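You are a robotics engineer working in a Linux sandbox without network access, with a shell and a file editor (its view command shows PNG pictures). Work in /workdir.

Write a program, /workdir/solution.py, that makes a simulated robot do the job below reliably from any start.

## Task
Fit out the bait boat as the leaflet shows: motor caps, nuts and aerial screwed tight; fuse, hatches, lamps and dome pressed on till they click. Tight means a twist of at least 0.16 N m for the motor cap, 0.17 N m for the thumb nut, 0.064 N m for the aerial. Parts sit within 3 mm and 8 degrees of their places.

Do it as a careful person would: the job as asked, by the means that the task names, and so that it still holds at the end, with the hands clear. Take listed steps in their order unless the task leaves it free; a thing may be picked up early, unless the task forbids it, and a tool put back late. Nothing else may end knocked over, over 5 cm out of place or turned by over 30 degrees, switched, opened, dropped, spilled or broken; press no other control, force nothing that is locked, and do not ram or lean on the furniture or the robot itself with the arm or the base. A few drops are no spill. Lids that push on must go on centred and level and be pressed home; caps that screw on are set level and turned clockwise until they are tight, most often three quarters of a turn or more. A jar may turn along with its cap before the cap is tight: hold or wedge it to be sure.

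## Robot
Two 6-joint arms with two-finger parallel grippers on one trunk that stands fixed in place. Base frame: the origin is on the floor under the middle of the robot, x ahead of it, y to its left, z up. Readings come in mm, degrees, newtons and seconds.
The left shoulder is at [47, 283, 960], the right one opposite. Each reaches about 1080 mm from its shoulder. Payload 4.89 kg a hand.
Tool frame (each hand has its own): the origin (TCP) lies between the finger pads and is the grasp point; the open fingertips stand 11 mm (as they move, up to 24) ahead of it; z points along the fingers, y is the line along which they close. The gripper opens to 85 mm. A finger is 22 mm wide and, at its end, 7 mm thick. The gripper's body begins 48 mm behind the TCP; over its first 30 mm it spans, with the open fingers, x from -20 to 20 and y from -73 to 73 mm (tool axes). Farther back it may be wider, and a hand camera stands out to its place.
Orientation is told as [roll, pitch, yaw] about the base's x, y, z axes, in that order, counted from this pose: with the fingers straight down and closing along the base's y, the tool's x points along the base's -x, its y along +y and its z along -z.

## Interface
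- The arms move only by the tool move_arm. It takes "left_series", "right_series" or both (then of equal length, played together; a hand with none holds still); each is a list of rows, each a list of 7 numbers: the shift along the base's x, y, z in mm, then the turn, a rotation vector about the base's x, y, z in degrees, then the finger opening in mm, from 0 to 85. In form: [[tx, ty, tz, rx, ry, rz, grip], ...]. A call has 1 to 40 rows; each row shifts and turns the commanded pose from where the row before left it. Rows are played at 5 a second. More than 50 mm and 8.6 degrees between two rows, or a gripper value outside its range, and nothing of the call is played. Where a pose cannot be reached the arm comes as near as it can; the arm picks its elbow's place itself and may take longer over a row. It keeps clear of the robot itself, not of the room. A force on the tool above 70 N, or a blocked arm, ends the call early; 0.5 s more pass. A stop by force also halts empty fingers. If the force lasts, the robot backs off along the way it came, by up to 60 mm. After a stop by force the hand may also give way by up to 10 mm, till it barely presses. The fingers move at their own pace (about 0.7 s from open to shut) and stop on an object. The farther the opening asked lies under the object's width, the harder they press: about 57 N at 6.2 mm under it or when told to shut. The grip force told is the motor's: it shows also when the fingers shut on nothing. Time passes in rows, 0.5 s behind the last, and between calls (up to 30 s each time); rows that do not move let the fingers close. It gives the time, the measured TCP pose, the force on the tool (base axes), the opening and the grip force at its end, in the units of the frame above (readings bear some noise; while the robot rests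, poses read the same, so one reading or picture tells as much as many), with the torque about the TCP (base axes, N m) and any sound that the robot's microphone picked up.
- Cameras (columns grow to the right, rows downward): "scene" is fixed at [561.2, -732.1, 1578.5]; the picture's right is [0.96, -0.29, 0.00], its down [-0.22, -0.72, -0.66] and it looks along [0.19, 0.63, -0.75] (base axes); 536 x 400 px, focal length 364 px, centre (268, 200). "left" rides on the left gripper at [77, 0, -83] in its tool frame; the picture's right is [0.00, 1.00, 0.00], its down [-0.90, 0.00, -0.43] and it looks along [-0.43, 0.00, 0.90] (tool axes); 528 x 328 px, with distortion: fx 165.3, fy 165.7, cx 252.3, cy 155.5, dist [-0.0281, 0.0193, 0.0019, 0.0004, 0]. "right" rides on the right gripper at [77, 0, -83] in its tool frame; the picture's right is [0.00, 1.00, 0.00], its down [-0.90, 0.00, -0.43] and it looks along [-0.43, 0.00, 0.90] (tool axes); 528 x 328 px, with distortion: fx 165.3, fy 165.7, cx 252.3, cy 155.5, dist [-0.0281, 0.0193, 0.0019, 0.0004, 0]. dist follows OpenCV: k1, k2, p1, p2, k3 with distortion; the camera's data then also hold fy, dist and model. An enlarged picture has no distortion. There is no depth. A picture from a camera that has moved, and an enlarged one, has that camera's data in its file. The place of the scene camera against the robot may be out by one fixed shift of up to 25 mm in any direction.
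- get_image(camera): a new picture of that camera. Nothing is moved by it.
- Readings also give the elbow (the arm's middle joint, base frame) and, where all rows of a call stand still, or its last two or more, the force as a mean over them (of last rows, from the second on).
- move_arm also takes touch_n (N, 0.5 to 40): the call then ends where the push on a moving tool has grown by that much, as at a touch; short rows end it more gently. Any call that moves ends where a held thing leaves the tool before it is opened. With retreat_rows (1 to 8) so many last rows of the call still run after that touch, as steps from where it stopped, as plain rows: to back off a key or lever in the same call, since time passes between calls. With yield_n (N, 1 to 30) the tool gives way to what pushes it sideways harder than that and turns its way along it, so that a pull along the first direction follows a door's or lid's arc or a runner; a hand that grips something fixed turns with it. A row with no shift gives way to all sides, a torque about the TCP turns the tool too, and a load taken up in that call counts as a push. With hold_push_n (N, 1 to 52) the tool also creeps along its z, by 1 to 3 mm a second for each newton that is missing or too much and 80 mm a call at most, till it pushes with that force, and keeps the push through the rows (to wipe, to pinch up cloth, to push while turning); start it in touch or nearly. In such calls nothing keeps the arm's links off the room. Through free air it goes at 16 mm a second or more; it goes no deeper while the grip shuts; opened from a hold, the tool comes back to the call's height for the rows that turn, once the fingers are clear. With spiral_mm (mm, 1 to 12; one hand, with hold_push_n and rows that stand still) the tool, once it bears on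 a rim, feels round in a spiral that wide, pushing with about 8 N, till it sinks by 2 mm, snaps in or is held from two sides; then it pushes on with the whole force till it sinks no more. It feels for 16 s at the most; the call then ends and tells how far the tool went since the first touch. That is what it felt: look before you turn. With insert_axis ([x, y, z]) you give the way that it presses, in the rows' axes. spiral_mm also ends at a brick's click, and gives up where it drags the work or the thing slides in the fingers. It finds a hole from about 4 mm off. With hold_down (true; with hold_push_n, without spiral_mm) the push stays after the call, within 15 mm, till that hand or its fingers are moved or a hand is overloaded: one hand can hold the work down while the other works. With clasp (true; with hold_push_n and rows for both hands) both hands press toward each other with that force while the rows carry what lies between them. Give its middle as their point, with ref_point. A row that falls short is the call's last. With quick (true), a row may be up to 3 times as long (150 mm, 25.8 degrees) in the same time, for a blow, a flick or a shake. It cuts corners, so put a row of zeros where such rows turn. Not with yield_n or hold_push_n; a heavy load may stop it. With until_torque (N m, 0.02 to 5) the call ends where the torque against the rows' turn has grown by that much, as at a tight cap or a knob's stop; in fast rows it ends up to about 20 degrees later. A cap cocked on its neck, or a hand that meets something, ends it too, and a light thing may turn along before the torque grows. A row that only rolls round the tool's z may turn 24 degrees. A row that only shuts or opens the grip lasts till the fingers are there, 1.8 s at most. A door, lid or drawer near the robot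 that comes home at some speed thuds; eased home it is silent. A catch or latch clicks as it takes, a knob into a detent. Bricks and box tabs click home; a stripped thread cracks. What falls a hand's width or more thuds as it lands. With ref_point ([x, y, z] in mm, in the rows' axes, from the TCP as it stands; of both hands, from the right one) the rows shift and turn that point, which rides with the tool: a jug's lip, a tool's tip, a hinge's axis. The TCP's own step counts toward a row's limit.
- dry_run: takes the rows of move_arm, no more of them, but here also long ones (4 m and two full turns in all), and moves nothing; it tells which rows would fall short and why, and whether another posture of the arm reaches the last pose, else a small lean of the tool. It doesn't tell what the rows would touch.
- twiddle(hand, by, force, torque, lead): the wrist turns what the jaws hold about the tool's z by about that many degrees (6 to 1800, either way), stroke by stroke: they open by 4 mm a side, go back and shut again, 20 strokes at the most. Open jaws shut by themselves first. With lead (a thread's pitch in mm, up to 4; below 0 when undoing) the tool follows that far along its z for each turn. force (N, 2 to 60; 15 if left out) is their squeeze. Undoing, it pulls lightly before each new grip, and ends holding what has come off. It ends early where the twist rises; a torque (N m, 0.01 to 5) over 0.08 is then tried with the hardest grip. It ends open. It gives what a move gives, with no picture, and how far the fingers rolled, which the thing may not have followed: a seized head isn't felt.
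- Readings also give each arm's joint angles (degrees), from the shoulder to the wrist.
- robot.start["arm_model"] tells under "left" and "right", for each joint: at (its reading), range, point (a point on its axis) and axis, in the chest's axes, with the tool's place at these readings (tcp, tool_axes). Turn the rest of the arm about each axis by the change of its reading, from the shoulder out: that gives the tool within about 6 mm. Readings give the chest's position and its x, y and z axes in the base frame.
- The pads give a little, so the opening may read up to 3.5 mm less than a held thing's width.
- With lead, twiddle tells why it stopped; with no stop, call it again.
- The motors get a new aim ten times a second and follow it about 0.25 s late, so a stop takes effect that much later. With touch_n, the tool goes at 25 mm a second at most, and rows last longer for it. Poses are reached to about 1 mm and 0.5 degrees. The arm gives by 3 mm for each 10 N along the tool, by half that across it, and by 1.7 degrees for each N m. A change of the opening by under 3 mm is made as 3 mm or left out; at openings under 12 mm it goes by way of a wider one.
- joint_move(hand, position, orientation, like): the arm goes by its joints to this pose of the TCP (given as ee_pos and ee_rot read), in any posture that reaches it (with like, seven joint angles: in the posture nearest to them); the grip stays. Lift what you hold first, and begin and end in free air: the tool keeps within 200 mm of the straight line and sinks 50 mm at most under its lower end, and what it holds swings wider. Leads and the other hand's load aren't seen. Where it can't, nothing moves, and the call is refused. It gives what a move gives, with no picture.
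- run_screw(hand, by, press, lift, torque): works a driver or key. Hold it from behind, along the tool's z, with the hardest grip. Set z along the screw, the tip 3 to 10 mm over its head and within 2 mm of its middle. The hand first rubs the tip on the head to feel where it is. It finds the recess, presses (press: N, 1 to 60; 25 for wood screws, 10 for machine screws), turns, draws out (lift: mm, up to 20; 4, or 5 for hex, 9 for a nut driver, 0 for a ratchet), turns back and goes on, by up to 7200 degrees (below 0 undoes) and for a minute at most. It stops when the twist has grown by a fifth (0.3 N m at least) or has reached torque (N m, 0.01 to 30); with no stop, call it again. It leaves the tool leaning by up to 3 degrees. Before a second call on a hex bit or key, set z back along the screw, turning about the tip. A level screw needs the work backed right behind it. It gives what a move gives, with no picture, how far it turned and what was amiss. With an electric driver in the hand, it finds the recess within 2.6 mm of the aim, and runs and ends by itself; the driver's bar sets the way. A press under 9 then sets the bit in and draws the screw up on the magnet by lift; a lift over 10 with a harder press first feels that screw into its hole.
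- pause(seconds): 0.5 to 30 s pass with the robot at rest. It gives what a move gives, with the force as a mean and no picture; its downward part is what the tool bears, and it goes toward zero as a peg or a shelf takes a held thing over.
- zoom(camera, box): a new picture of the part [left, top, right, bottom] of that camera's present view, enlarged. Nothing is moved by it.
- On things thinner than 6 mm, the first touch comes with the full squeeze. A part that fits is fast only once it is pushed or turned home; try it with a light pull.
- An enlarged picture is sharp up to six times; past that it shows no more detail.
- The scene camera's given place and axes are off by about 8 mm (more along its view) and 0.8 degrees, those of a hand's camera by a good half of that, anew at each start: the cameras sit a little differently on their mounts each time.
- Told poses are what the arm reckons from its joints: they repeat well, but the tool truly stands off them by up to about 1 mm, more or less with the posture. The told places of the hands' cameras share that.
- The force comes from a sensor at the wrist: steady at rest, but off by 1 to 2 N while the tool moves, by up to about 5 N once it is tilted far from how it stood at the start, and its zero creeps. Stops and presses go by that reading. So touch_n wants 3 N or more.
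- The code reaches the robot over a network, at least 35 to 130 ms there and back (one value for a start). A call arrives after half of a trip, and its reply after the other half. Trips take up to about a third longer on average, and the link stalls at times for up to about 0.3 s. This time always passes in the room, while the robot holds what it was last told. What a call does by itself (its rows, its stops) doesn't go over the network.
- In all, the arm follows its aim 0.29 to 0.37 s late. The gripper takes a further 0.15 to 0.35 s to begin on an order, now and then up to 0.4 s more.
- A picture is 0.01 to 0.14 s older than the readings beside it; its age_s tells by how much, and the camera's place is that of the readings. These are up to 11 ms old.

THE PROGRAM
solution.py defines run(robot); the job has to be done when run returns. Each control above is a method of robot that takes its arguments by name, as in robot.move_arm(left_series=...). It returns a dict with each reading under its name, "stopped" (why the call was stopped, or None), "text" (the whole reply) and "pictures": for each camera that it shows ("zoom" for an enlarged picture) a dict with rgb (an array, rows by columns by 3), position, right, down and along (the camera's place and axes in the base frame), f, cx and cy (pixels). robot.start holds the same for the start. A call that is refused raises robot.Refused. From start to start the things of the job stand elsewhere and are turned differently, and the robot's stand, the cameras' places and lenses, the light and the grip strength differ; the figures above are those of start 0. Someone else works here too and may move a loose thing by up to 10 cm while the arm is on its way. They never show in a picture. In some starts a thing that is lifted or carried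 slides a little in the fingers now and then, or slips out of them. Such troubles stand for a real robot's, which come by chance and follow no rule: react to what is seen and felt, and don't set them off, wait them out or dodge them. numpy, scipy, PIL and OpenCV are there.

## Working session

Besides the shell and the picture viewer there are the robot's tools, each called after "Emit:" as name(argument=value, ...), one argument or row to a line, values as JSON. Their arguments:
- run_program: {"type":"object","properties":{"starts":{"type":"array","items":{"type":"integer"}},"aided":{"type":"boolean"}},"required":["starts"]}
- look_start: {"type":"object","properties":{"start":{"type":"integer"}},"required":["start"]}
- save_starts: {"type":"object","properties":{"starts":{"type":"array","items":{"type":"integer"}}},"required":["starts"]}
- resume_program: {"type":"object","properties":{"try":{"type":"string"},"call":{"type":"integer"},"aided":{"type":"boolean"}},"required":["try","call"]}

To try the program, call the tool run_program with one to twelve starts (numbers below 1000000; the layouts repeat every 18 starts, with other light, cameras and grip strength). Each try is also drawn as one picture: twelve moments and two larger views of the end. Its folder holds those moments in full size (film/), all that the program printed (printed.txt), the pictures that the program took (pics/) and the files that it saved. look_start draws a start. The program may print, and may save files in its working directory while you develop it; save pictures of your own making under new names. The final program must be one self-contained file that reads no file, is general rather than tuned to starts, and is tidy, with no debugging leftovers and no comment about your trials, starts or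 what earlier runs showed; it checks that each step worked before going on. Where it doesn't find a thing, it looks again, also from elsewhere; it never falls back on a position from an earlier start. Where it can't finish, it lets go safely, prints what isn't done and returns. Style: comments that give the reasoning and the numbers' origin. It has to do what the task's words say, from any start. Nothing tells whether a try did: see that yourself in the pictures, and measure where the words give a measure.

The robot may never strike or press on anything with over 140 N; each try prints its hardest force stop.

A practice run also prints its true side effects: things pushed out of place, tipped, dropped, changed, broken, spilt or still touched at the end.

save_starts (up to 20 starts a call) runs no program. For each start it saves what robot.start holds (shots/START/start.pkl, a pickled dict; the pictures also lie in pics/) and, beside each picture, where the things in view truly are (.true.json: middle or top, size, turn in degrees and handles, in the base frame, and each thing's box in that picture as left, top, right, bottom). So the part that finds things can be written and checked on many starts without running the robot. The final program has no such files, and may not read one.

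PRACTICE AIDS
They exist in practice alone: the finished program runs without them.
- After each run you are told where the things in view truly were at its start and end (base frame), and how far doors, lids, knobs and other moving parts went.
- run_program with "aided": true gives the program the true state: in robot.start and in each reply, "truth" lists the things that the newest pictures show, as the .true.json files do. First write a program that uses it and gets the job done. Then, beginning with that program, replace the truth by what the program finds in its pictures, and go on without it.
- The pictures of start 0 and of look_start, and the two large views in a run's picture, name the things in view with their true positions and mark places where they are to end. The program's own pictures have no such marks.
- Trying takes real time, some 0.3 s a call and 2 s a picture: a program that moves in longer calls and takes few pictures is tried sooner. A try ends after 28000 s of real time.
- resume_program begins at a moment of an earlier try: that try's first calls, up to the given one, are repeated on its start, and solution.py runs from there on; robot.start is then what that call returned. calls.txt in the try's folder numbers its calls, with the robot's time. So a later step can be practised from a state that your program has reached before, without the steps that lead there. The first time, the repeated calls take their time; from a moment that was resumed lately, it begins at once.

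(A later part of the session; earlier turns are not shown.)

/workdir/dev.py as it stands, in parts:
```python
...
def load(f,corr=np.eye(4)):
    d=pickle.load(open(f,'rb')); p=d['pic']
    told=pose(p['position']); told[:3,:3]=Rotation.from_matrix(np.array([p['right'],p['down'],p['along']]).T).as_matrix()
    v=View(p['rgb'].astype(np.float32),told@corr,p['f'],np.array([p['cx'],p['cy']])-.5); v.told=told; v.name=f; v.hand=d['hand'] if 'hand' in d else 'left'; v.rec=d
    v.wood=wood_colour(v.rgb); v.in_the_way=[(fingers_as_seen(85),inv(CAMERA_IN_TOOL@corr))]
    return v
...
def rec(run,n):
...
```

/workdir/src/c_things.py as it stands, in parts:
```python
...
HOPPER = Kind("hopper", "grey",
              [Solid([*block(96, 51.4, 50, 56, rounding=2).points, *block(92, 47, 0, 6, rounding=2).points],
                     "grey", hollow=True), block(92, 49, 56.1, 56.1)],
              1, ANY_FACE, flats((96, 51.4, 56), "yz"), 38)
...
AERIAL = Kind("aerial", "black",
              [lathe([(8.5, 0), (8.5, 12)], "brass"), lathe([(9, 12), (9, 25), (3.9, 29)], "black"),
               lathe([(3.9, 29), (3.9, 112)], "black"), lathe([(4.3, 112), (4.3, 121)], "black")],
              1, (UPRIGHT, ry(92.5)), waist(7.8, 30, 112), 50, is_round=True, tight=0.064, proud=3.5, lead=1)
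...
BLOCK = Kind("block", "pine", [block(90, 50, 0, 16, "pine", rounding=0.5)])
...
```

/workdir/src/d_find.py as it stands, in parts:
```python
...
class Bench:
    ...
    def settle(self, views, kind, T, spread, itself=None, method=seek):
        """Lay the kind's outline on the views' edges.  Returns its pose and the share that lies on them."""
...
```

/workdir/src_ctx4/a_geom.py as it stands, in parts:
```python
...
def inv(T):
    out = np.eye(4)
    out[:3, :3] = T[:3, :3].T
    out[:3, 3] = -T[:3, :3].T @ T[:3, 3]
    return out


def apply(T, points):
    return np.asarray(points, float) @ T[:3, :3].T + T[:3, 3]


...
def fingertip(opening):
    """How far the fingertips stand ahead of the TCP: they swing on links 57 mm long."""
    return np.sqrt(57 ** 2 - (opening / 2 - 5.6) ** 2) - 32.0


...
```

```bash
cd /workdir; cat dev.py | head -80; cat sv.py; python3 - <<'E'
import pickle
for n in (26,27,33,34):
    r=pickle.load(open(f'runs/013_start2/v{n:03d}.pkl','rb'))
    for t in r['truth'] or []:
        if 'hopper' in str(t.get('name')): print(n,t)
E
```

```text
import pickle,glob,sys,os
from PIL import Image
def note(*a): print(*a)
for _f in sorted(glob.glob('/workdir/src/*.py')): exec(compile(open(_f).read(),_f,'exec'))
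np.set_printoptions(precision=2,suppress=True,linewidth=170)
def load(f,corr=np.eye(4)):
    d=pickle.load(open(f,'rb')); p=d['pic']
    told=pose(p['position']); told[:3,:3]=Rotation.from_matrix(np.array([p['right'],p['down'],p['along']]).T).as_matrix()
    v=View(p['rgb'].astype(np.float32),told@corr,p['f'],np.array([p['cx'],p['cy']])-.5); v.told=told; v.name=f; v.hand=d['hand'] if 'hand' in d else 'left'; v.rec=d
    v.wood=wood_colour(v.rgb); v.in_the_way=[(fingers_as_seen(85),inv(CAMERA_IN_TOOL@corr))]
    return v
def draw(items,scale=2,img=None,col=(255,0,255)):
    view=items[0][0]
    im=cv2.resize(view.rgb.astype(np.uint8),None,fx=scale,fy=scale,interpolation=cv2.INTER_CUBIC) if img is None else img
    for view,solids,T,screens in items:
        P,N=outline(view,solids,T,screens,spacing=5/scale*1.5)
        for u in (view.pixels(apply(T,P))+.5)*scale-.5:
            x,y=int(round(u[0])),int(round(u[1])); im[y:y+1+(scale>1),x:x+1+(scale>1)]=col
    return im
def sheet(ims,out,cols=2):
    h=max(i.shape[0] for i in ims);w=max(i.shape[1] for i in ims)
    M=np.zeros((h*((len(ims)+cols-1)//cols),w*cols,3),np.uint8)
    for k,i in enumerate(ims): M[k//cols*h:k//cols*h+i.shape[0],k%cols*w:k%cols*w+i.shape[1]]=i
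    Image.fromarray(M).save(out)

def outline_idx(view,solids,T,screens=(),spacing=4.):
    L=[outline(view,[s],T,[(solids,T),*screens],spacing) for s in solids]
    P,N,o=np.vstack([l[0] for l in L]),np.vstack([l[1] for l in L]),np.concatenate([np.full(len(l[0]),i) for i,l in enumerate(L)])
    # express each point as a blend of two vertices of its solid
    idx=[]
    for i in np.unique(o):
        s=solids[i]; uv=view.pixels(apply(T,s.points)); ring=cv2.convexHull(uv.astype(np.float32),returnPoints=False)[:,0]
        A=s.points[ring];B=s.points[np.roll(ring,-1)];D=B-A
        q=P[o==i][:,None]-A; t=np.clip((q*D).sum(2)/np.maximum((D*D).sum(1),1e-12),0,1)
        k=np.linalg.norm(q-t[...,None]*D,axis=2).argmin(1)
        idx.append((i,ring[k],np.roll(ring,-1)[k],t[np.arange(len(k)),k][:,None]))
    return P,N,o,idx
def fit_shape(make,d0,scene,x0,spread,reaches=(6,4,3,2,2),dspread=3.):
    """make(d)->dict of solids lists; scene(x,models)->items with (view,key,T,screens)"""
    keys=list(d0); d=np.array([d0[k] for k in keys],float); dd0=d.copy(); x=np.array(x0,float); x0=x.copy(); spread=np.array(spread,float)
    for reach in reaches:
        M=make(dict(zip(keys,d))); Ms=[make(dict(zip(keys,d+0.01*e))) for e in np.eye(len(d))]
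        base=scene(x,M); nud=[scene(x+.01*e,M) for e in np.eye(len(x))]
        J=[];G=[];W=[]
        for i,(v,key,T,scr) in enumerate(base):
            P,N,o,idx=outline_idx(v,M[key],T,scr)
            if len(P)==0: continue
            px=v.pixels(apply(T,P)); g,w=nearest_edges(v,px,N,reach)
            cols=[]
            for m in Ms:
                Q=np.vstack([m[key][j].points[a]*(1-t)+m[key][j].points[b]*t for j,a,b,t in idx])
                cols.append(((v.pixels(apply(T,Q))-px)*N).sum(1)/.01)
            for n in nud: cols.append(((v.pixels(apply(n[i][2],P))-px)*N).sum(1)/.01)
            J.append(np.array(cols).T);G.append(g);W.append(w)
        J,G,W=map(np.concatenate,(J,G,W)); sp=np.r_[np.full(len(d),dspread),spread]; st=np.zeros(len(sp))
        for width in np.geomspace(1.2*reach,max(.3*reach,.8),6):
            w=W/(1+((G-J@st)/width)**2)**2/4
            A=(J.T*w)@J+np.diag(sp**-2.); st=np.linalg.solve(A,(J.T*w)@G-(np.r_[d-dd0,x-x0])/sp**2)
        d+=st[:len(d)];x+=st[len(d):]; sg=np.sqrt(np.diag(np.linalg.inv(A)))
    print('share',np.mean(W*(np.abs(G-J@st)<1.5)),'med',np.median(np.abs(G-J@st)))
    print(', '.join(f'{k}={a:.2f}({s:.2f})' for k,a,s in zip(keys,d,sg)))
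    return dict(zip(keys,d)),x
KINDS={k.name:k for k in KIT+[HULL,LEAFLET]}
def rec(run,n):
    d=pickle.load(open(f'/workdir/runs/{run}/v{n:03d}.pkl','rb'))
    rgb=cv2.imdecode(np.frombuffer(d['png'],np.uint8),1)[...,::-1].astype(np.float32)
    v=View(np.ascontiguousarray(rgb),d['told']@d['mount'],d['f'],d['centre']); v.told,v.tool,v.opening,v.wood,v.d=d['told'],d['tool'],d['opening'],d['wood'],d
    tool=inv(v.camera)@v.tool; v.in_the_way=[(fingers_as_seen(v.opening),tool)]
    if d['load']: v.in_the_way.append((KINDS[d['load']].solids,tool@d['held']))
    B=Bench(d['things'][0][1]); B.level=d['level']; B.extent=d['extent']; v.carried=None
    for name,T,seat,c in d['things'][1:]:
        t=Thing(KINDS[name],T); t.seat=seat; B.things.append(t)
        if c: v.carried=t
    v.bench=B
    return v
def overlay(v,scale=1):
    S=v.in_the_way+[(t.kind.solids,inv(v.camera)@t.pose) for t in v.bench.things if t is not v.carried and t.kind is not LEAFLET]
    return draw([(v,s,T,S) for s,T in S if s is not v.in_the_way[0][0]],scale)
def gamma(v,g=.7):
    v.rgb=(255*(v.rgb/255)**g).astype(np.float32); return v
exec(open('/workdir/dev.py').read())
ims=[]
for a in sys.argv[1:]:
    if '_' in a: run=a; continue
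    v=gamma(rec(run,int(a.rstrip('r')))); im=v.rgb.astype(np.uint8) if a.endswith('r') else overlay(v)
    cv2.putText(im,a,(4,14),0,.5,(255,255,0),1); ims.append(im)
sheet(ims,'/workdir/v/a.png',2 if len(ims)<5 else 3)
26 {'name': 'bait hopper', 'centre': [534.0, -263.0, 768.0], 'size': [96.0, 52.0, 56.0], 'yaw': -114.0, 'tilt': 0, 'foot_top_z': [740.0, 796.0]}
27 {'name': 'bait hopper', 'centre': [715.0, -25.0, 879.0], 'size': [96.0, 52.0, 56.0], 'yaw': 89.0, 'tilt': 1, 'foot_top_z': [850.0, 907.0]}
33 {'name': 'bait hopper', 'centre': [715.0, -31.0, 826.0], 'size': [96.0, 52.0, 56.0], 'yaw': 89.0, 'tilt': 0, 'foot_top_z': [798.0, 854.0]}
34 {'name': 'bait hopper', 'centre': [715.0, -31.0, 826.0], 'size': [96.0, 52.0, 56.0], 'yaw': 89.0, 'tilt': 0, 'foot_top_z': [798.0, 854.0]}
```

```bash
cd /workdir; cat > t30.py <<'E'
exec(open('/workdir/dev.py').read())
for n in (27,28,29,30,31,32):
    v=rec('013_start2',n); d=v.d
    T=d['tool']@d['held']
    print(n, apply(T,HOPPER.middle), 'tool',d['tool'][:3,3], 'held',inv(d['held'])[:3,3], d['opening'], fingertip(d['opening']),[ (t['centre'],t['foot_top_z']) for t in d['truth'] or [] if 'hopper' in t['name']], d['level'])
E
python3 t30.py; grep -n "def fingertip" -A8 src/*.py; grep -n -i "hopper" -A6 runs/012_start*/log.txt | grep -i touched; sed -n 1,200p src/e_plan.py
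```

```text
27 [715.05 -24.91 882.72] tool [715.1 -25.4 913.6] held [ 0.54  0.   58.93] 51.6 21.30065665636775 [([715.0, -25.0, 879.0], [850.0, 907.0])] 740.6688828064027
28 [715.05 -24.91 882.72] tool [715.1 -25.4 913.6] held [ 0.54  0.   58.93] 51.6 21.30065665636775 [([715.0, -25.0, 879.0], [850.0, 907.0])] 740.6688828064027
29 [716.55 -24.67 882.81] tool [715.5 -25.  914.2] held [ 0.34 -0.93 59.45] 51.6 21.30065665636775 [([716.0, -24.0, 879.0], [851.0, 907.0])] 740.6688828064027
30 [716.55 -24.67 882.81] tool [715.5 -25.  914.2] held [ 0.34 -0.93 59.45] 51.6 21.30065665636775 [([716.0, -24.0, 879.0], [851.0, 907.0])] 740.6688828064027
31 [711.5  -27.6  881.38] tool [711.  -28.  912.6] held [ 0.33 -0.92 59.27] 51.6 21.30065665636775 [([711.0, -27.0, 878.0], [849.0, 906.0])] 740.6688828064027
32 [711.5  -27.6  881.38] tool [711.  -28.  912.6] held [ 0.33 -0.92 59.27] 51.6 21.30065665636775 [([711.0, -27.0, 877.0], [849.0, 906.0])] 740.6688828064027
src/a_geom.py:82:def fingertip(opening):
src/a_geom.py-83-    """How far the fingertips stand ahead of the TCP: they swing on links 57 mm long."""
src/a_geom.py-84-    return np.sqrt(57 ** 2 - (opening / 2 - 5.6) ** 2) - 32.0
src/a_geom.py-85-
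src/a_geom.py-86-
src/a_geom.py-87-class Posture:
src/a_geom.py-88-    """Where an arm's joints are for tool poses (n, 4, 4), with the elbow up.
src/a_geom.py-89-
src/a_geom.py-90-    The lengths are those of the arm model: a vertical first axis at (60, +-420, 960), links of


# ----------------------------------------------------------------------------------------------
# Planning: where the hand has room, how to take a part, and by which way it gets to its seat.
# ----------------------------------------------------------------------------------------------
class Relief:
    """The height of whatever stands on the bench, on a 2 mm grid."""

    CELL = 2.0

    def __init__(self, bench, but=None):
        self.level = bench.level
        self.corner = bench.hull.pose[:2, 3] - [600, 900]
        self.height = np.full((600, 900), bench.level, np.float32)
        for thing in bench.things:
            for solid in thing.kind.solids:
                if thing is not but and not solid.flat:
                    self.add(solid, thing.pose)
        # The same with everything 2, 4 and 10 mm wider: for the fingers, the rest of the hand, and travel.
        self.near, self.mid, self.wide = (cv2.dilate(self.height, cv2.getStructuringElement(cv2.MORPH_ELLIPSE, (n, n)))
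                                          for n in (3, 5, 11))

    def cells(self, points):
        cells = np.round((points[..., :2] - self.corner) / self.CELL).astype(int)
        return np.moveaxis(np.clip(cells, 0, np.array(self.height.shape) - 1), -1, 0)

    def add(self, solid, T):
        i, j = self.cells(apply(T, solid.points))
        window = np.s_[i.min():i.max() + 1, j.min():j.max() + 1]
        spots = np.moveaxis(np.mgrid[window], 0, -1) * self.CELL + self.corner
        planes = solid.planes @ inv(T)
        rise = np.where(np.abs(planes[:, 2]) < 1e-3, 1e-3, planes[:, 2])
        z = -(spots @ planes[:, :2].T + planes[:, 3]) / rise
        top, bottom = z[..., rise > 0].min(-1), z[..., rise < 0].max(-1)
        self.height[window] = np.maximum(self.height[window], np.where(top >= bottom, top, 0))

    def gap(self, points, heights):
        """The least height of the points over the relief, for each set of points."""
        i, j = self.cells(points)
        return (points[..., 2] - heights[i, j]).min(-1)

    def arm_gap(self, hand, tools):
        """The same for the wrist's and forearm's joints, as balls of 58 mm."""
        ball = 58 * np.array([unit(d) for d in itertools.product((-1, 0, 1), (-1, 0, 1), (-1, 0)) if any(d)])
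        return self.gap((Posture(hand, tools).joints[:, :, None] + ball).reshape(len(tools), -1, 3), self.wide)

    def room(self, hand, tools, opening):
        """By how much the hand could sink from these poses; fingers may come nearer to things than the rest."""
        fingers, rest = hand_points(round(min(opening, 85)))
        return np.minimum.reduce([self.gap(carried(tools, fingers), self.near) - 0.4,
                                  self.gap(carried(tools, rest), self.mid) - 2,
                                  self.arm_gap(hand, tools) - 10])

    def headroom(self, hand, tools, points):
        """The room for travel, which stays 60 mm over the bench in case something was moved there unseen."""
        spots = carried(tools, points)
        return min(self.gap(spots, self.wide).min(), spots[..., 2].min() - self.level - 60,
                   self.arm_gap(hand, tools).min() - 10)

    def ease(self, hand, tools, width, stroke=0):
        """What it costs to hold that width at each tool pose and turn it by a stroke; infinite if it can't be."""
        cost = np.full(len(tools), np.inf)
        posture = Posture(hand, tools)
        can = posture.reaches(6)
        for turn, opening in [(0, width + 9), (0, width), *((a, width + 9) for a in range(15, stroke + 1, 15))]:
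            if can.any():
                turned = tools[can] @ rz(turn)
                can[can] = Posture(hand, turned).easy & (self.room(hand, turned, opening) >= 0)
        if can.any():
            leaning = np.degrees(np.arccos(np.clip(-tools[can, 2, 2], -1, 1)))
            cost[can] = ((leaning / 25) ** 2 + leaning / 30 + np.maximum(30 - posture.spare[can], 0) / 20
                         + np.maximum(np.abs(posture.roll[can]) - 120, 0) / 100
                         + 0.7 * (self.room(hand, tools[can], width + 16) < 0)
                         + 0.3 * (self.room(hand, tools[can], width + 26) < 0)
                         + 0.7 * (self.gap(carried(tools[can], hand_points(round(width))[1]), self.wide) < 8))
        return cost


Bite = collections.namedtuple("Bite", "tool width cost")  # the tool's pose in the part's frame
Move = collections.namedtuple("Move", "cost hand bite pick target to_seat")  # pick: the tool's pose; target: the part's


def footing(kind, T):
    """For a part that rests at T: its upward direction, and the lowest level that the pads may reach along it."""
    up = T[2, :3].round(3)
    return tuple(up), round((kind.points @ up).min() + 1.5, 1)


def seat_footing(kind):
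    return (0, 0, 1), kind.floor


@functools.lru_cache(None)
def bites(kind, *footings):
    """The ways to take the part that suit all these footings: within 60 degrees of straight down, and as
    deep as they allow."""
    found = []
    ups = np.array([up for up, _ in footings], float)
    for (axis, middle, size), angle in itertools.product(kind.pinches, range(0, 360, 15)):
        closing, width = np.eye(3)[axis], size[axis]
        along = pose(turn=angle * closing)[:3, :3] @ np.eye(3)[axis - 1]
        across = np.cross(closing, along)
        if np.abs(ups @ closing).max() > 0.15 or (ups @ along).max() > -0.45:
            continue
        offsets = np.arange(-40, 40.1, 0.5) + across @ middle
        tips = offsets[:, None] * across + (closing @ middle) * closing
        # The part may enter 34 mm between the pads; a thin rod goes on between the links.
        within = np.abs(kind.skin @ across - offsets[:, None]) < 21
        depths = np.where(within, kind.skin @ along, np.inf).min(1) + (34 if width > 12 else 74)
        for up, (_, floor) in zip(ups, footings):
            corner = 11 * abs(across @ up) + (width / 2 + 7) * abs(closing @ up)
            depths = np.minimum(depths, (tips @ up - corner - floor) / -(along @ up))
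        steps = [[0] if k == axis else (np.arange(round(size[k])) + 0.5) - round(size[k]) / 2 for k in range(3)]
        face = np.array(list(itertools.product(*steps))) + middle  # one point to the square millimetre
        behind = depths[:, None] - face @ along
        # A pad is 22 by 37 mm, but it holds only with what lies 1.5 mm inside its rounded rim.
        under = (np.abs(face @ across - offsets[:, None]) < 9.5) & (behind > 1.5) & (behind < 35.5)
        area = under.sum(1)
        centres = under @ face / np.maximum(area, 1)[:, None]
        lever = np.linalg.norm(np.cross(centres - middle, ups[-1]), axis=1)
        hold = np.minimum(np.sqrt(area), 16) - 0.3 * lever - 0.05 * np.abs(centres @ across - offsets)
        k = hold.argmax()
        if np.sqrt(area[k]) > 3.5:
            tool = pose(tips[k] + (depths[k] - fingertip(width)) * along)
            tool[:3, :3] = np.c_[across, closing, along]
            found += [Bite(tool @ rz(turn), width, 0.4 * max(10 - hold[k], 0)) for turn in (0, 180)]
    return found


@functools.lru_cache(None)
def rough_bites(kind, rest_footing):
    """Grips from all sides, leaning any way and off the middle, for a part that lies too close to something
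    or too far off.  The pads aren't square to it, so they only serve to move it to a better spot."""
    up, floor = np.array(rest_footing[0]), rest_footing[1]
    flat = np.linalg.svd([up])[2]
    level = pose()
    level[:3, :3] = np.c_[flat[1], np.cross(unit(up), flat[1]), unit(up)]
    middle = np.array(kind.pinches[0][1])
    leans = [UPRIGHT] + [rz(a) @ ry(by) @ rz(-a) for by in (10, 20, 28, 36) for a in range(0, 360, 30)]
    found = []
    for leaning, turn, offset in itertools.product(leans, range(0, 360, 15), (0, -7, 7)):
        tool = shifted(level @ leaning @ rz(turn) @ FINGERS_DOWN, middle)
        x, y, z = apply(inv(tool), kind.skin).T
        between = y[(np.abs(x - offset) < 21) & (z < 8)]
        width = np.ceil(np.ptp(between) / 3) * 3
        # The tips go 4 mm past the middle; where the floor forbids that, they must at least come level with it.
        tool = tool @ pose((offset, (between.min() + between.max()) / 2, 4 - fingertip(min(width, 85))))
        tips = apply(tool, [(x, y, fingertip(min(width, 85))) for x in (-11, 11) for y in (-width / 2 - 7, width / 2 + 7)])
        short = max(floor - 0.5 - (tips @ up).min(), 0) / -(tool[:3, 2] @ up)
        if width < 72 and short < 4.5:
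            tool = tool @ pose((0, 0, -short))
            askew = min(abs(width - size[axis]) for axis, _, size in kind.pinches)
            found.append(Bite(tool, width, 5 + askew / 3 + abs(offset) / 7 + short / 2 + 8 * abs(tool[:3, 1] @ up)))
    return found


class Planner:
    """Chooses the hand and the grip that take one thing to its seat."""

    def __init__(self, bench, thing, seat):
        self.bench, self.thing, self.kind = bench, thing, thing.kind
        self.relief = Relief(bench, but=thing)
        self.seats = bench.hull.pose @ seat @ self.kind.spins

    def alike(self, T):
        """A round part that stands on an end can be taken from any side."""
        return T @ self.kind.spins if self.kind.is_round and abs(T[2, 2]) > 0.9 else T[None]

    def at_seat(self, hand, bite):
        """The cost of each turn of the seat.  The camera should be inboard, where it sees much of the hull."""
        tools = self.seats @ bite.tool
        upright = bite.tool[2, 2] < -0.99
        cost = self.relief.ease(hand, tools, bite.width, 60 if self.kind.tight and upright else 0)
        eyes = (tools @ CAMERA_IN_TOOL)[:, :2, 3]
        return (cost + np.linalg.norm(eyes - self.bench.hull.pose[:2, 3], axis=1) / 300
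                + (2 if self.kind.tight and not upright else 0))

    def pickings(self, hand, target_footing):
        """Each bite with which the hand can take the thing, with its cost and the tool's pose."""
        for bite in bites(self.kind, footing(self.kind, self.thing.pose), target_footing):
            tools = self.alike(self.thing.pose) @ bite.tool
            cost = self.relief.ease(hand, tools, bite.width) + bite.cost
            if np.isfinite(cost.min()):
                yield bite, cost.min(), tools[cost.argmin()]

    def rough_pickings(self, hand):
        """The same for the few easiest of the rough bites."""
        found = []
        choice = sorted(rough_bites(self.kind, footing(self.kind, self.thing.pose)), key=lambda bite: bite.width)
        for width, group in itertools.groupby(choice, lambda bite: bite.width):
            group = list(group)
            tools = self.thing.pose @ np.array([bite.tool for bite in group])
            cost = self.relief.ease(hand, tools, width) + [bite.cost for bite in group]
            found += [(group[k], cost[k], tools[k]) for k in np.argsort(cost)[:3] if np.isfinite(cost[k])]
        return sorted(found, key=lambda picking: picking[1])[:5]

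    def direct(self, hand):
        for bite, cost, pick in self.pickings(hand, seat_footing(self.kind)):
            seat_cost = self.at_seat(hand, bite)
            if np.isfinite(seat_cost.min()):
```

```bash
cd /workdir; python3 sv.py 013_start2 28r 28 33r 33
```

```text
(no output)
```

View /workdir/v/a.png

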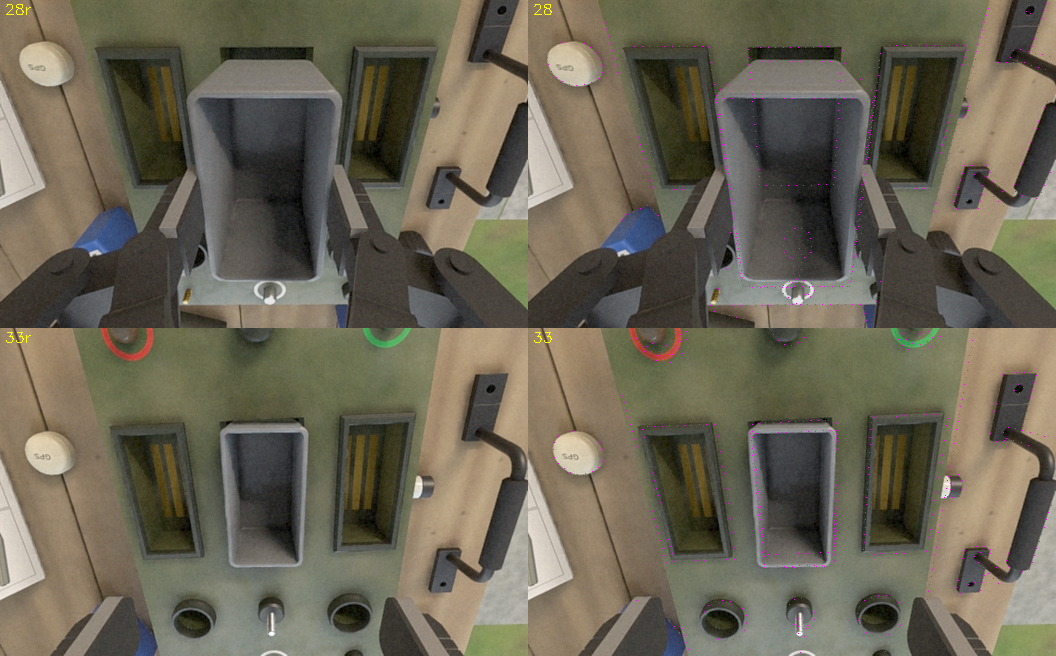

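```bash
cd /workdir; grep -h -E "MOVE (aerial|dome)|touched|spiral" runs/012_start*/log.txt | grep -A2 -E "MOVE (aerial|dome)" | cut -c1-170; cat src/a_geom.py | sed -n 1,30p; sed -n 200,292p src/e_plan.py; cat ed.py
```

```text
 697.9 MOVE dome right cost 7.5 to seat lean 30 30 [971.6    8.74 750.83]
 726.3 MOVE dome right cost 16.2 to bench lean 10 10 [882.2  -93.17 750.83]
 763.6 MOVE dome right cost 1.7 to seat lean 0 0 [517.21 158.44 750.83]
 790.2 touched [-0.44  0.91  2.88] [-0.02 -0.22 -0.15] entry 7.8 [-1.5  0.1  2.1] True
 116.1 touched [-0.18 -0.02  1.24] [ 0.06  0.02 -0.15] entry 9.7 [-0.5 -1.6  2.2] True
--
 203.5 MOVE aerial left cost 5.1 to seat lean 15 15 [ 664.59 -344.78  817.75]
 234.5 touched [0.86 1.79 0.98] [ 0.38 -0.2   0.35] entry 9.6 [1.6 3.3 0.4] True
import collections
import functools
import itertools

import cv2
import numpy as np
from scipy.spatial import ConvexHull
from scipy.spatial.transform import Rotation

# ----------------------------------------------------------------------------------------------
# Poses and arm geometry.  A pose is a 4 x 4 matrix; lengths are mm, angles degrees.
# ----------------------------------------------------------------------------------------------
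UP = np.array([0.0, 0.0, 1.0])
SIDE = {"left": 1, "right": -1}


def pose(at=(0, 0, 0), turn=(0, 0, 0)):
    """The pose with this origin and this rotation vector."""
    T = np.eye(4)
    T[:3, :3] = cv2.Rodrigues(np.radians(np.asarray(turn, float)))[0]
    T[:3, 3] = at
    return T


def rx(a):
    return pose(turn=(a, 0, 0))


def ry(a):
    return pose(turn=(0, a, 0))
            if np.isfinite(seat_cost.min()):
                yield Move(cost + seat_cost.min(), hand, bite, pick, self.seats[seat_cost.argmin()], True)

    def free_poses(self, rest):
        """Poses (spots, turns) on the bench and which are free.  All that lies between things is bench."""
        hull = self.bench.hull.pose[:2, 3]
        edges = ConvexHull(self.bench.extent).equations
        spots = [hull + (x, y) for x in (-190, -165, -140, -90, -30, 30, 90, 150) for y in range(-420, 421, 35)]
        poses = np.array([[self.kind.resting(rest, spot, self.bench.level, turn) for turn in range(0, 360, 30)]
                          for spot in spots])
        lying = apply(poses[0, 0], self.kind.skin)
        margin = np.vstack([lying * (1, 1, 0) + (dx, dy, self.bench.level) for dx, dy in
                            ((10, 0), (-10, 0), (0, 10), (0, -10))])[::3]
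        points = carried(poses.reshape(-1, 4, 4), apply(inv(poses[0, 0]), margin))
        free = ((self.relief.gap(points, self.relief.mid) > -1)
                & ((points[..., :2] @ edges[:, :2].T + edges[:, 2]).max((1, 2)) < 8)).reshape(poses.shape[:2])
        return poses[free.any(1)], free[free.any(1)]

    def by_bench(self, rest, rough=False):
        """The best move to a spot on the bench from which either hand can take the part on to its seat."""
        poses, free = self.free_poses(rest)
        if not free.any():
            return
        lying, rest_footing = poses[free], footing(self.kind, rest)
        onward = np.full(len(lying), np.inf)
        for hand, bite in itertools.product(SIDE, bites(self.kind, rest_footing, seat_footing(self.kind))):
            seat_cost = self.at_seat(hand, bite).min() + bite.cost
            if seat_cost < onward.max():
                onward = np.minimum(onward, self.relief.ease(hand, lying @ bite.tool, bite.width) + seat_cost)
        cost = np.full(free.shape, np.inf)
        cost[free] = onward
        if len(self.alike(rest)) > 1:
            cost[:] = cost.min(1, keepdims=True)
        # With no way on from anywhere, a spot near the seat is at least a step toward it.
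        onward = np.minimum(cost[free], 30) + np.linalg.norm(lying[:, :3, 3] - self.seats[0, :3, 3], axis=1) / 500
        for hand in SIDE:
            for bite, pick_cost, pick in self.rough_pickings(hand) if rough else self.pickings(hand, rest_footing):
                cost = pick_cost + self.relief.ease(hand, lying @ bite.tool, bite.width) + onward + 3
                if np.isfinite(cost.min()):
                    yield Move(cost.min(), hand, bite, pick, lying[cost.argmin()], False)

    def best(self, at_work):
        """The easiest move, or None.  It is a little easier to go on with the hand that is at work."""
        def rating(move):
            return move.cost + (move.hand != at_work)

        moves = [move for hand in SIDE for move in self.direct(hand)]
        for rest in self.kind.rests:
            if abs(rest[2, 2] + 1) > 0.1 and min(map(rating, moves), default=np.inf) > 17:
                moves += self.by_bench(rest)
        if min(map(rating, moves), default=np.inf) > 22:
            as_it_lies = self.thing.pose.copy()
            as_it_lies[:3, 3] = 0
            moves += self.by_bench(as_it_lies, rough=True)
        return min(moves, key=rating, default=None)


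def screw_grip(bench, thing, at_work):
    """The upright grip on a part on its thread that allows the longest stroke: (cost, hand, tool, width, stroke)."""
    relief, kind = Relief(bench, but=thing), thing.kind
    bite = min(bites(kind, seat_footing(kind)), key=lambda bite: bite.tool[2, 2])
    tools = thing.pose @ kind.spins @ bite.tool
    grips = []
    for hand, stroke in itertools.product(SIDE, range(30, 166, 15)):
        cost = relief.ease(hand, tools, bite.width, stroke) + 600 / stroke + 2 * (hand != at_work)
        grips.append((cost.min(), hand, tools[cost.argmin()], bite.width, stroke))
    return min(grips, key=first)


def pressing_pose(bench, hand, point, other_point=None):
    """The cost and the pose of shut fingers on a point, upright if the arm is long enough, and with the
    camera turned away from the point where the other hand presses."""
    leans = [UPRIGHT] + [rz(a) @ ry(by) @ rz(-a) for by in (8, 16, 24) for a in range(0, 360, 45)]
    tools = np.array([pose(point) @ leaning @ rz(turn) @ FINGERS_DOWN @ pose((0, 0, -fingertip(0)))
                      for leaning in leans for turn in range(0, 360, 30)])
    cost = Relief(bench).ease(hand, shifted(tools, 8 * UP), 0)
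    if other_point is not None:
        cost += tools[:, :3, 0] @ unit(other_point - point) / 4
    return cost.min(), tools[cost.argmin()]


def viewpoint(hand, target, distance, yaw, slant=5, lowest=0):
    """A tool pose in reach, no lower than that, from which the camera has the target ahead of the fingers."""
    wishes = list(itertools.product(range(-180, 180, 15), range(-30, 36, 5)))
    tools = []
    for turn, tilt in wishes:
        axes = rz(yaw + turn) @ ry(9.5 - tilt) @ FINGERS_DOWN
        sight = (axes @ ry(-9.5))[:3, 2]  # through the middle of the picture's part above the fingers
        tools.append(shifted(axes, target - distance * sight - (axes @ CAMERA_IN_TOOL)[:3, 3]))
    tools = np.array(tools)
    cost = np.array([abs(turn) / 40 + ((tilt - slant) / 12) ** 2 for turn, tilt in wishes])
    cost[~Posture(hand, tools).reaches(8) | (tools[:, 2, 3] < lowest)] = np.inf
    return tools[cost.argmin()] if np.isfinite(cost.min()) else None
def sub(f,a,b):
    f='/workdir/src/'+f+'.py' if '/' not in f and '.' not in f else f
    s=open(f).read(); assert s.count(a)==1,(f,a,s.count(a)); open(f,'w').write(s.replace(a,b))
def between(f,a,b,new):
    f='/workdir/src/'+f+'.py' if '/' not in f and '.' not in f else f
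    s=open(f).read(); assert s.count(a)==1,(f,a,s.count(a)); i=s.index(a); j=s.index(b,i) if b else len(s); open(f,'w').write(s[:i]+new+s[j:])
```

```bash
cd /workdir; cat src/d_find.py
```

```text
# ----------------------------------------------------------------------------------------------
# Finding things by colour and silhouette.
# ----------------------------------------------------------------------------------------------
# Light and colour cast differ, so colours are told against the bench's wood in the same picture:
# the logarithms of brightness, of red over green and of blue over green, each with its spread.
COLOURS = {
    "wood": [((0, 0, 0), (0.16, 0.035, 0.05)), ((-0.45, 0, 0), (0.3, 0.04, 0.06))],  # lit, shaded
    "olive": [((-0.3, -0.2, -0.07), (0.35, 0.045, 0.1))],
    "black": [((-0.8, -0.16, 0.2), (0.42, 0.06, 0.09))],
    "grey": [((-0.05, -0.15, 0.24), (0.33, 0.05, 0.06))],
    "white": [((0.62, -0.17, 0.23), (0.2, 0.035, 0.05))],
    "cream": [((0.47, -0.11, 0.1), (0.22, 0.035, 0.05))],
    "pine": [((0.38, -0.02, 0), (0.14, 0.035, 0.05))],
    "brass": [((-0.4, 0.1, -0.55), (0.4, 0.07, 0.17)), ((0.4, 0.03, -0.35), (0.25, 0.08, 0.2))],  # dull, in glare
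    "yellow": [((-0.4, 0.04, -0.87), (0.33, 0.06, 0.28))],
    "orange": [((-0.13, 0.46, -0.7), (0.25, 0.1, 0.25)), ((0.45, 0.2, -0.05), (0.25, 0.1, 0.15))],
    "red": [((-0.4, 0.95, 0.12), (0.3, 0.27, 0.12))],
    "green": [((-0.4, -1.05, -0.5), (0.3, 0.28, 0.16))],
    "blue": [((-0.4, -0.48, 0.76), (0.37, 0.14, 0.13))],
}
COLOUR_NAMES = list(COLOURS)


def colour_values(rgb):
    r, g, b = np.moveaxis(np.log(rgb + 10), -1, 0)  # the 10 tames the grain of dark pixels
    return np.stack([(r + g + b) / 3, r - g, b - g], -1)


def wood_colour(rgb):
    """The colour values of the brown pixels, or None if they are too few to be the bench."""
    red, green, blue = np.moveaxis(rgb, -1, 0)
    brown = (red > 1.08 * green) & (red > 1.4 * blue) & (red < 2.4 * blue)
    return np.median(colour_values(rgb[brown]), 0) if brown.mean() > 0.2 else None


def paint(view, solids, T, canvas, values, corner=(0, 0)):
    """Fill the solids' silhouettes with these values, the higher over the lower."""
    in_camera = inv(view.camera) @ T
    for i in np.argsort([apply(T, solid.points)[:, 2].max() for solid in solids], kind="stable"):
        seen = before_camera(apply(in_camera, solids[i].points))
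        if len(seen) > 2:
            shape = cv2.convexHull(np.round((view.pixels(seen) - corner) * 8).astype(np.int32))
            cv2.fillConvexPoly(canvas, shape, values[i], shift=3)


class Plan(View):
    """A picture redrawn as if its camera looked straight down, with cell mm to a pixel at a level.

    For each colour it holds evidence from -1 to 1, which is 0 where the picture shows nothing.
    """

    def __init__(self, view, middle, reach, level, cell):
        steps = np.arange(-reach, reach, cell)
        x, y = np.meshgrid(middle[0] + steps, middle[1] - steps)
        seen = apply(inv(view.camera), np.stack([x, y, np.full_like(x, level)], -1))
        pixels = view.pixels(seen).astype(np.float32)
        blur = 0.4 * cell * view.f / np.linalg.norm(view.eye - [*middle[:2], level])
        rgb = cv2.remap(cv2.GaussianBlur(view.rgb, (0, 0), blur), pixels, None, cv2.INTER_LINEAR)
        centre = np.array([view.eye[0] - x[0, 0], y[0, 0] - view.eye[1]]) / cell
        super().__init__(rgb, pose(view.eye) @ rx(180), (view.eye[2] - level) / cell, centre)
        self.cell = cell
        free = np.ones(view.rgb.shape[:2], np.float32)
        for solids, in_camera in view.in_the_way:
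            paint(view, solids, view.camera @ in_camera, free, [0] * len(solids))
        self.known = cv2.remap(free, pixels, None, cv2.INTER_NEAREST) * (seen[..., 2] > 20)
        values = colour_values(rgb) - view.wood
        likely = np.array([sum(np.exp(-0.5 * (((values - mean) / spread) ** 2).sum(-1)) for mean, spread in shades)
                           for shades in COLOURS.values()])
        rival = np.array([likely[1:].max(0)] + [likely[0]] * (len(likely) - 1))  # wood against all, all against wood
        self.colours = (2 * likely / (likely + rival + 0.02) - 1).astype(np.float32)

    def blank(self, solids, T):
        """Take what these solids cover as explained."""
        paint(self, solids, T, self.known, [0] * len(solids))

    def evidence(self, colour, window=np.s_[:, :]):
        return self.colours[COLOUR_NAMES.index(colour)][window] * self.known[window]

    def shows(self, kind, T):
        """The share of the thing at T that lies in the picture, with nothing known in the way."""
        pixels = self.project(apply(T, kind.skin))
        column, row = np.clip(pixels, 0, self.size - 1).astype(int).T
        return float(np.mean(self.known[row, column] * self.inside(pixels)))

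    def guesses(self, kind, rests, level, ground):
        """The best pose of the kind, with its score, at each of the largest patches of its colour."""
        blur = np.median(kind.size) / 4 / self.cell
        patches = cv2.GaussianBlur(np.maximum(self.evidence(kind.colour), 0), (0, 0), blur)
        # The floor beside the bench is grey and the grass green: a patch counts only with ground near it.
        on_ground = cv2.erode((self.evidence(ground) > 0).astype(np.uint8), np.ones((3, 3)))
        patches *= cv2.distanceTransform(1 - on_ground, cv2.DIST_L2, 3) * self.cell < 12 + np.median(kind.size) / 2
        found = []
        for _ in range(2 * kind.count + 4):
            row, column = np.unravel_index(patches.argmax(), patches.shape)
            if patches[row, column] < 0.06:
                break
            cv2.circle(patches, (int(column), int(row)), int(0.5 * kind.size.max() / self.cell + 2 * blur), 0, -1)
            at = self.on_level((column, row), level + kind.size.min() / 2)
            found += [max((self.match(kind, kind.resting(rest, at, level, turn), ground, 8 + 0.45 * kind.size.max())
                           for turn in kind.turns(rest)), key=first) for rest in rests]
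        return found

    def match(self, kind, T, ground, slack=0):
        """How well (1 at best) the thing shows at T, shifted by up to slack mm; and the best pose.

        Its silhouette should have its colours and not the ground's, and a halo round it the ground's.
        """
        pixels = np.clip(self.project(apply(T, kind.points)), -self.size, 2 * self.size)
        corner = np.floor(pixels.min(0)).astype(int) - 5
        width, height = np.ceil(pixels.max(0)).astype(int) + 6 - corner
        n = int(slack / self.cell)
        low, high = corner - n, corner + [width, height] + n
        (x0, y0), (x1, y1) = np.clip(low, 0, self.size), np.clip(high, 0, self.size)
        labels = np.zeros((height, width), np.uint8)
        names = list(dict.fromkeys(solid.colour for solid in kind.solids))
        paint(self, kind.solids, T, labels, [1 + names.index(solid.colour) for solid in kind.solids], corner)
        if x1 <= x0 or y1 <= y0 or not labels.any():
            return 0.0, T
        body = (labels > 0).astype(np.float32)
        halo = cv2.dilate(body, np.ones((7, 7))) - cv2.dilate(body, np.ones((3, 3)))
        coloured = {name: (labels == k + 1).astype(np.float32) for k, name in enumerate(names) if name}
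        area = sum(part.sum() for part in coloured.values()) + 1e-6
        weights = {name: 0.4 * part / area for name, part in coloured.items()}
        weights[ground] = weights.get(ground, 0) + 0.35 * halo / (halo.sum() + 1e-6) - 0.25 * body / body.sum()
        score = 0
        for name, weight in weights.items():
            seen = np.zeros((high - low)[::-1], np.float32)
            seen[y0 - low[1]:y1 - low[1], x0 - low[0]:x1 - low[0]] = self.evidence(name, np.s_[y0:y1, x0:x1])
            score = score + cv2.matchTemplate(seen, weight.astype(np.float32), cv2.TM_CCORR)
        row, column = np.unravel_index(score.argmax(), score.shape)
        scale = (self.eye[2] - apply(T, kind.middle)[2]) / self.f
        return float(score.max()), shifted(T, [scale * (column - n), scale * (n - row), 0])


def support(plans, kind, T, ground):
    """The thing's score at T over all the plans that show some of it."""
    showing = [(plan, share) for plan in plans if (share := plan.shows(kind, T)) > 0.3]
    return sum(plan.match(kind, T, ground, 3)[0] for plan, _ in showing) / max(1, sum(share for _, share in showing))


def guess_hull(view, middle, level):
    """The hull's rough pose, with its score."""
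    plan = Plan(view, middle, 550, level, 5)
    return max((plan.match(HULL, pose((*middle[:2], level), (0, 0, turn)), "wood", 300)
                for turn in range(0, 360, 5)), key=first)


def guess_leaflet(views, hull, level):
    """The pose behind the hull at which the sheet is bright in the views, and the bench round it is not."""
    across, up = (g.ravel() for g in np.meshgrid(np.linspace(-200, 200, 11), (12, 60, 150, 250)))
    sheet = apply(ry(30), np.c_[0 * up, across, up])
    beside = apply(ry(30), [(0, y, z) for y in (-227, 227) for z in (15, 40, 70, 100, 150, 200)])
    points = np.vstack([sheet, beside, [(-15, y, 0) for y in np.linspace(-200, 200, 22)]])
    signs = np.where(np.arange(len(points)) < len(sheet), 1, -1)
    poses = np.array([pose((hull[0, 3] + x, hull[1, 3] + y, level), (0, 0, turn))
                      for x in range(130, 480, 10) for y in range(-300, 301, 15) for turn in range(-30, 31, 3)])
    spots = carried(poses, points)
    score = 0
    for view in views:
        values = colour_values(view.rgb) - view.wood
        paper = ((values[..., 0] > 0.2) & (values[..., 2] > 0.12)).astype(np.float32)
        paper = cv2.morphologyEx(paper, cv2.MORPH_CLOSE, np.ones((15, 15))) * 2 - 1
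        pixels = view.project(spots)
        column, row = np.moveaxis(np.clip(pixels, 0, view.size - 1).astype(int), -1, 0)
        score = score + (paper[row, column] * view.inside(pixels)) @ signs
    return poses[score.argmax()]


def nudged(T, about, x):
    """T, turned about a point by the rotation vector x[3:] and shifted by x[:3], in base axes."""
    return pose(about + x[:3], x[3:]) @ pose(-about) @ T


class Bench:
    """What is known to lie on the bench and on the hull."""

    def __init__(self, hull):
        self.hull = Thing(HULL, hull)
        self.hull_seen = True
        self.things = [self.hull]
        self.level = hull[2, 3] - DECK_HEIGHT
        self.extent = np.zeros((0, 2))  # points on which things have stood

    def loose(self, kind):
        return [thing for thing in self.things if thing.kind is kind and thing.seat is None]

    def missing(self, kind):
        return kind.count - sum(thing.kind is kind for thing in self.things)

    def move_hull(self, T):
        self.hull.pose = T
        for thing in self.things:
            if thing.seat is not None:
                thing.pose = T @ thing.seat

    def settle(self, views, kind, T, spread, itself=None, method=seek):
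        """Lay the kind's outline on the views' edges.  Returns its pose and the share that lies on them."""
        middle = apply(T, kind.middle)
        near = [thing for thing in self.things if thing is not itself
                and np.linalg.norm(thing.middle - middle) < 80 + (thing.kind.size.max() + kind.size.max()) / 2]
        views = [view for view in views if view.inside(view.project(apply(T, kind.skin))).any()]
        screens = [view.in_the_way + [(thing.kind.solids, inv(view.camera) @ thing.pose) for thing in near]
                   for view in views]
        x, share = method(lambda x: [(view, kind.solids, inv(view.camera) @ nudged(T, middle, x), hiding)
                                     for view, hiding in zip(views, screens)], spread)
        return nudged(T, middle, x), share

    def locate_hull(self, views, spread=(4, 4, 1, 0.3, 0.3, 1.5)):
        """The hull lies loose in its chocks, so it is measured anew before each use, with what is fast on it."""
        hull = pose((*self.hull.pose[:2, 3], self.level + DECK_HEIGHT), (0, 0, heading(self.hull.pose[:3, 0])))
        aboard = [thing for thing in self.things if thing.seat is not None]

        def scene(x):
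            items = []
            for view in views:
                T = inv(view.camera) @ hull @ pose(x[:3], x[3:])
                screens = [*view.in_the_way, (HULL.solids, T), *((thing.kind.solids, T @ thing.seat) for thing in aboard)]
                items += [(view, HULL.solids, T, screens)]
                items += [(view, thing.kind.solids, T @ thing.seat, screens) for thing in aboard if thing.fast]
            return items

        x, share = seek(scene, spread)
        note("hull", (hull @ pose(x[:3], x[3:]))[:3, 3], x, round(share, 2))  #D
        self.hull_seen = share > 0.55
        if self.hull_seen:
            self.move_hull(hull @ pose(x[:3], x[3:]))
        return self.hull_seen

    def review(self, view, wanted=None):
        """Correct the places of the loose things that the view shows well, and forget those that are gone."""
        plan = self.plans([view], self.level, but=self.things)[0]
        for thing in [thing for thing in self.things if thing.kind in KIT and thing.seat is None]:
            kind = thing.kind
            if thing is not wanted and self.unhidden(view.eye, thing) * plan.shows(kind, thing.pose) < 0.85:
                continue
            spread = (4, 4, 0, 0, 0, 0 if kind.is_round and abs(thing.pose[2, 2]) > 0.9 else 5)
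            T, share = self.settle([view], kind, thing.pose, spread, thing)
            if share < 0.8:  # shifted along itself, a long thing still fits with its sides; its colour tells
                guess = plan.match(kind, thing.pose, "wood", 25)[1]
                T, share = max((T, share), self.settle([view], kind, guess, spread, thing), key=lambda found: found[1])
            score = support([plan], kind, T, "wood")
            note("review", kind.name, (T - thing.pose)[:2, 3], round(share, 2), round(score, 2), thing is wanted)  #D
            if share > (0.55 if thing is wanted else 0.7):
                thing.pose = T
            elif thing is wanted or score < 0.1:
                self.things.remove(thing)

    def unhidden(self, eye, thing):
        """The share of the thing's upper half that no other thing hides from the eye."""
        points = apply(thing.pose, thing.kind.skin)
        points = points[points[:, 2] >= thing.middle[2] + (0 if thing.seat is None else 0.3 * thing.kind.size[2])][::3]
        hidden = np.zeros(len(points), bool)
        for other in self.things:
            for solid in other.kind.solids if other is not thing else ():
                hidden |= solid.hides(apply(inv(other.pose), eye), apply(inv(other.pose), points))
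        return 1 - hidden.mean()

    def plans(self, views, level, but=()):
        plans = [Plan(view, view.on_level(view.size / 2, level), 1.2 * (view.eye[2] - level), level + 12,
                      np.clip((view.eye[2] - level) / 165, 1.2, 2.5)) for view in views]
        for plan, thing in itertools.product(plans, self.things):
            if thing not in but:
                plan.blank(thing.kind.solids, thing.pose)
        return plans

    def find(self, views, plans, kind, rests, level, ground):
        """Add as many of the kind as are missing and show in the views."""
        guesses = sorted((guess for plan in plans for guess in plan.guesses(kind, rests, level, ground)),
                         key=first, reverse=True)
        tried = []
        for score, T in guesses[:8 * kind.count + 4 * len(rests)]:
            if score > 0.15 and not any(np.abs(T - other)[:3, 3].max() < 5 and T[2, :3] @ other[2, :3] > 0.9
                                        for other, _ in tried):
                tried.append(self.settle(views, kind, T, (4, 4, 0, 0, 0, 8), method=fit))
        while self.missing(kind) > 0:
            rated = [(support(plans, kind, T, ground) * share ** 2, share, T) for T, share in tried if share > 0.6]
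            if not rated or max(rated, key=first)[0] < 0.1:
                break
            note("found", kind.name, sorted((round(a, 2), round(b, 2)) for a, b, _ in rated)[::-1][:3])  #D
            thing = Thing(kind, max(rated, key=first)[2])
            self.things.append(thing)
            tried = [(T, share) for T, share in tried if np.linalg.norm(apply(T, kind.middle) - thing.middle) > 20]
            for plan in plans:
                plan.blank(kind.solids, thing.pose)

    def find_aerial_on_block(self, views):
        """It stands 25 mm from the middle of the block, toward either end."""
        for stand in self.loose(BLOCK):
            T, share = max((self.settle(views, AERIAL, stand.pose @ pose((x, 0, 16)), (3, 3, 0, 0, 0, 0))
                            for x in (-25, 25)), key=lambda found: found[1])
            note("aerial on block", round(share, 2))  #D
            if share > 0.55:
                self.things.append(Thing(AERIAL, T))

    def search(self, views, fallen):
        """Look through the views for all that is missing; what has fallen may lie any way, or on the deck."""
        plans = self.plans(views, self.level)
        for kind in KIT:
            if kind is AERIAL and self.missing(kind):
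                self.find_aerial_on_block(views)
            if self.missing(kind):
                self.find(views, plans, kind, kind.rests if fallen else kind.rests[:1], self.level, "wood")
        if fallen and any(map(self.missing, KIT)):
            deck = self.hull.pose[2, 3]
            plans = self.plans(views, deck, but=[self.hull])
            for plan in plans:
                plan.blank(DECK_FITTINGS, self.hull.pose)
            for kind in filter(self.missing, KIT):
                self.find(views, plans, kind, kind.rests, deck, "olive")
        points = np.vstack([apply(thing.pose, thing.kind.points) for thing in self.things])
        self.extent = np.vstack([self.extent, points[points[:, 2] < self.level + 10, :2]])
```

```bash
cd /workdir; cat > t31.py <<'E'
exec(open('/workdir/dev.py').read())
for run,ns in (('013_start4',[21]),('013_start4',range(2,14)),('013_start3',range(2,14)),('013_start2',range(2,14))):
    V=[rec(run,n) for n in ns]; last=rec(run,14); 
    B=last.bench
    for v in V:
        if len(V)>1:
            m=[rec(run,k).d for k in range(14,20)]
            same=[d['mount'] for d in m if d['hand']==v.d['hand']]
            v.ok=bool(same)
            if same: v.camera=v.told@same[0]
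        else: v.ok=True
    V=[v for v in V if v.ok]
    for kind in (AERIAL,BLOCK):
        t=[t for t in B.things if t.kind is kind][0]
        T,s=B.settle(V,kind,t.pose,(2,2,3,0.5,0.5,0),t)
        print(run,kind.name,T[2,3]-B.level,s)
E
python3 t31.py
```

```text
013_start4 aerial 16.089382267490578 0.8870623111724854
013_start4 block 2.4013597403553604 1.0
013_start4 aerial 15.534230612192118 0.8555067181587219
013_start4 block 1.1091125431721593 0.861357569694519
013_start3 aerial 16.53791587144792 0.9091356992721558
013_start3 block 1.3611358140277616 0.9734231233596802
013_start2 aerial 15.829006448862629 0.8938305974006653
013_start2 block 0.7166403248595543 0.9210928082466125
```

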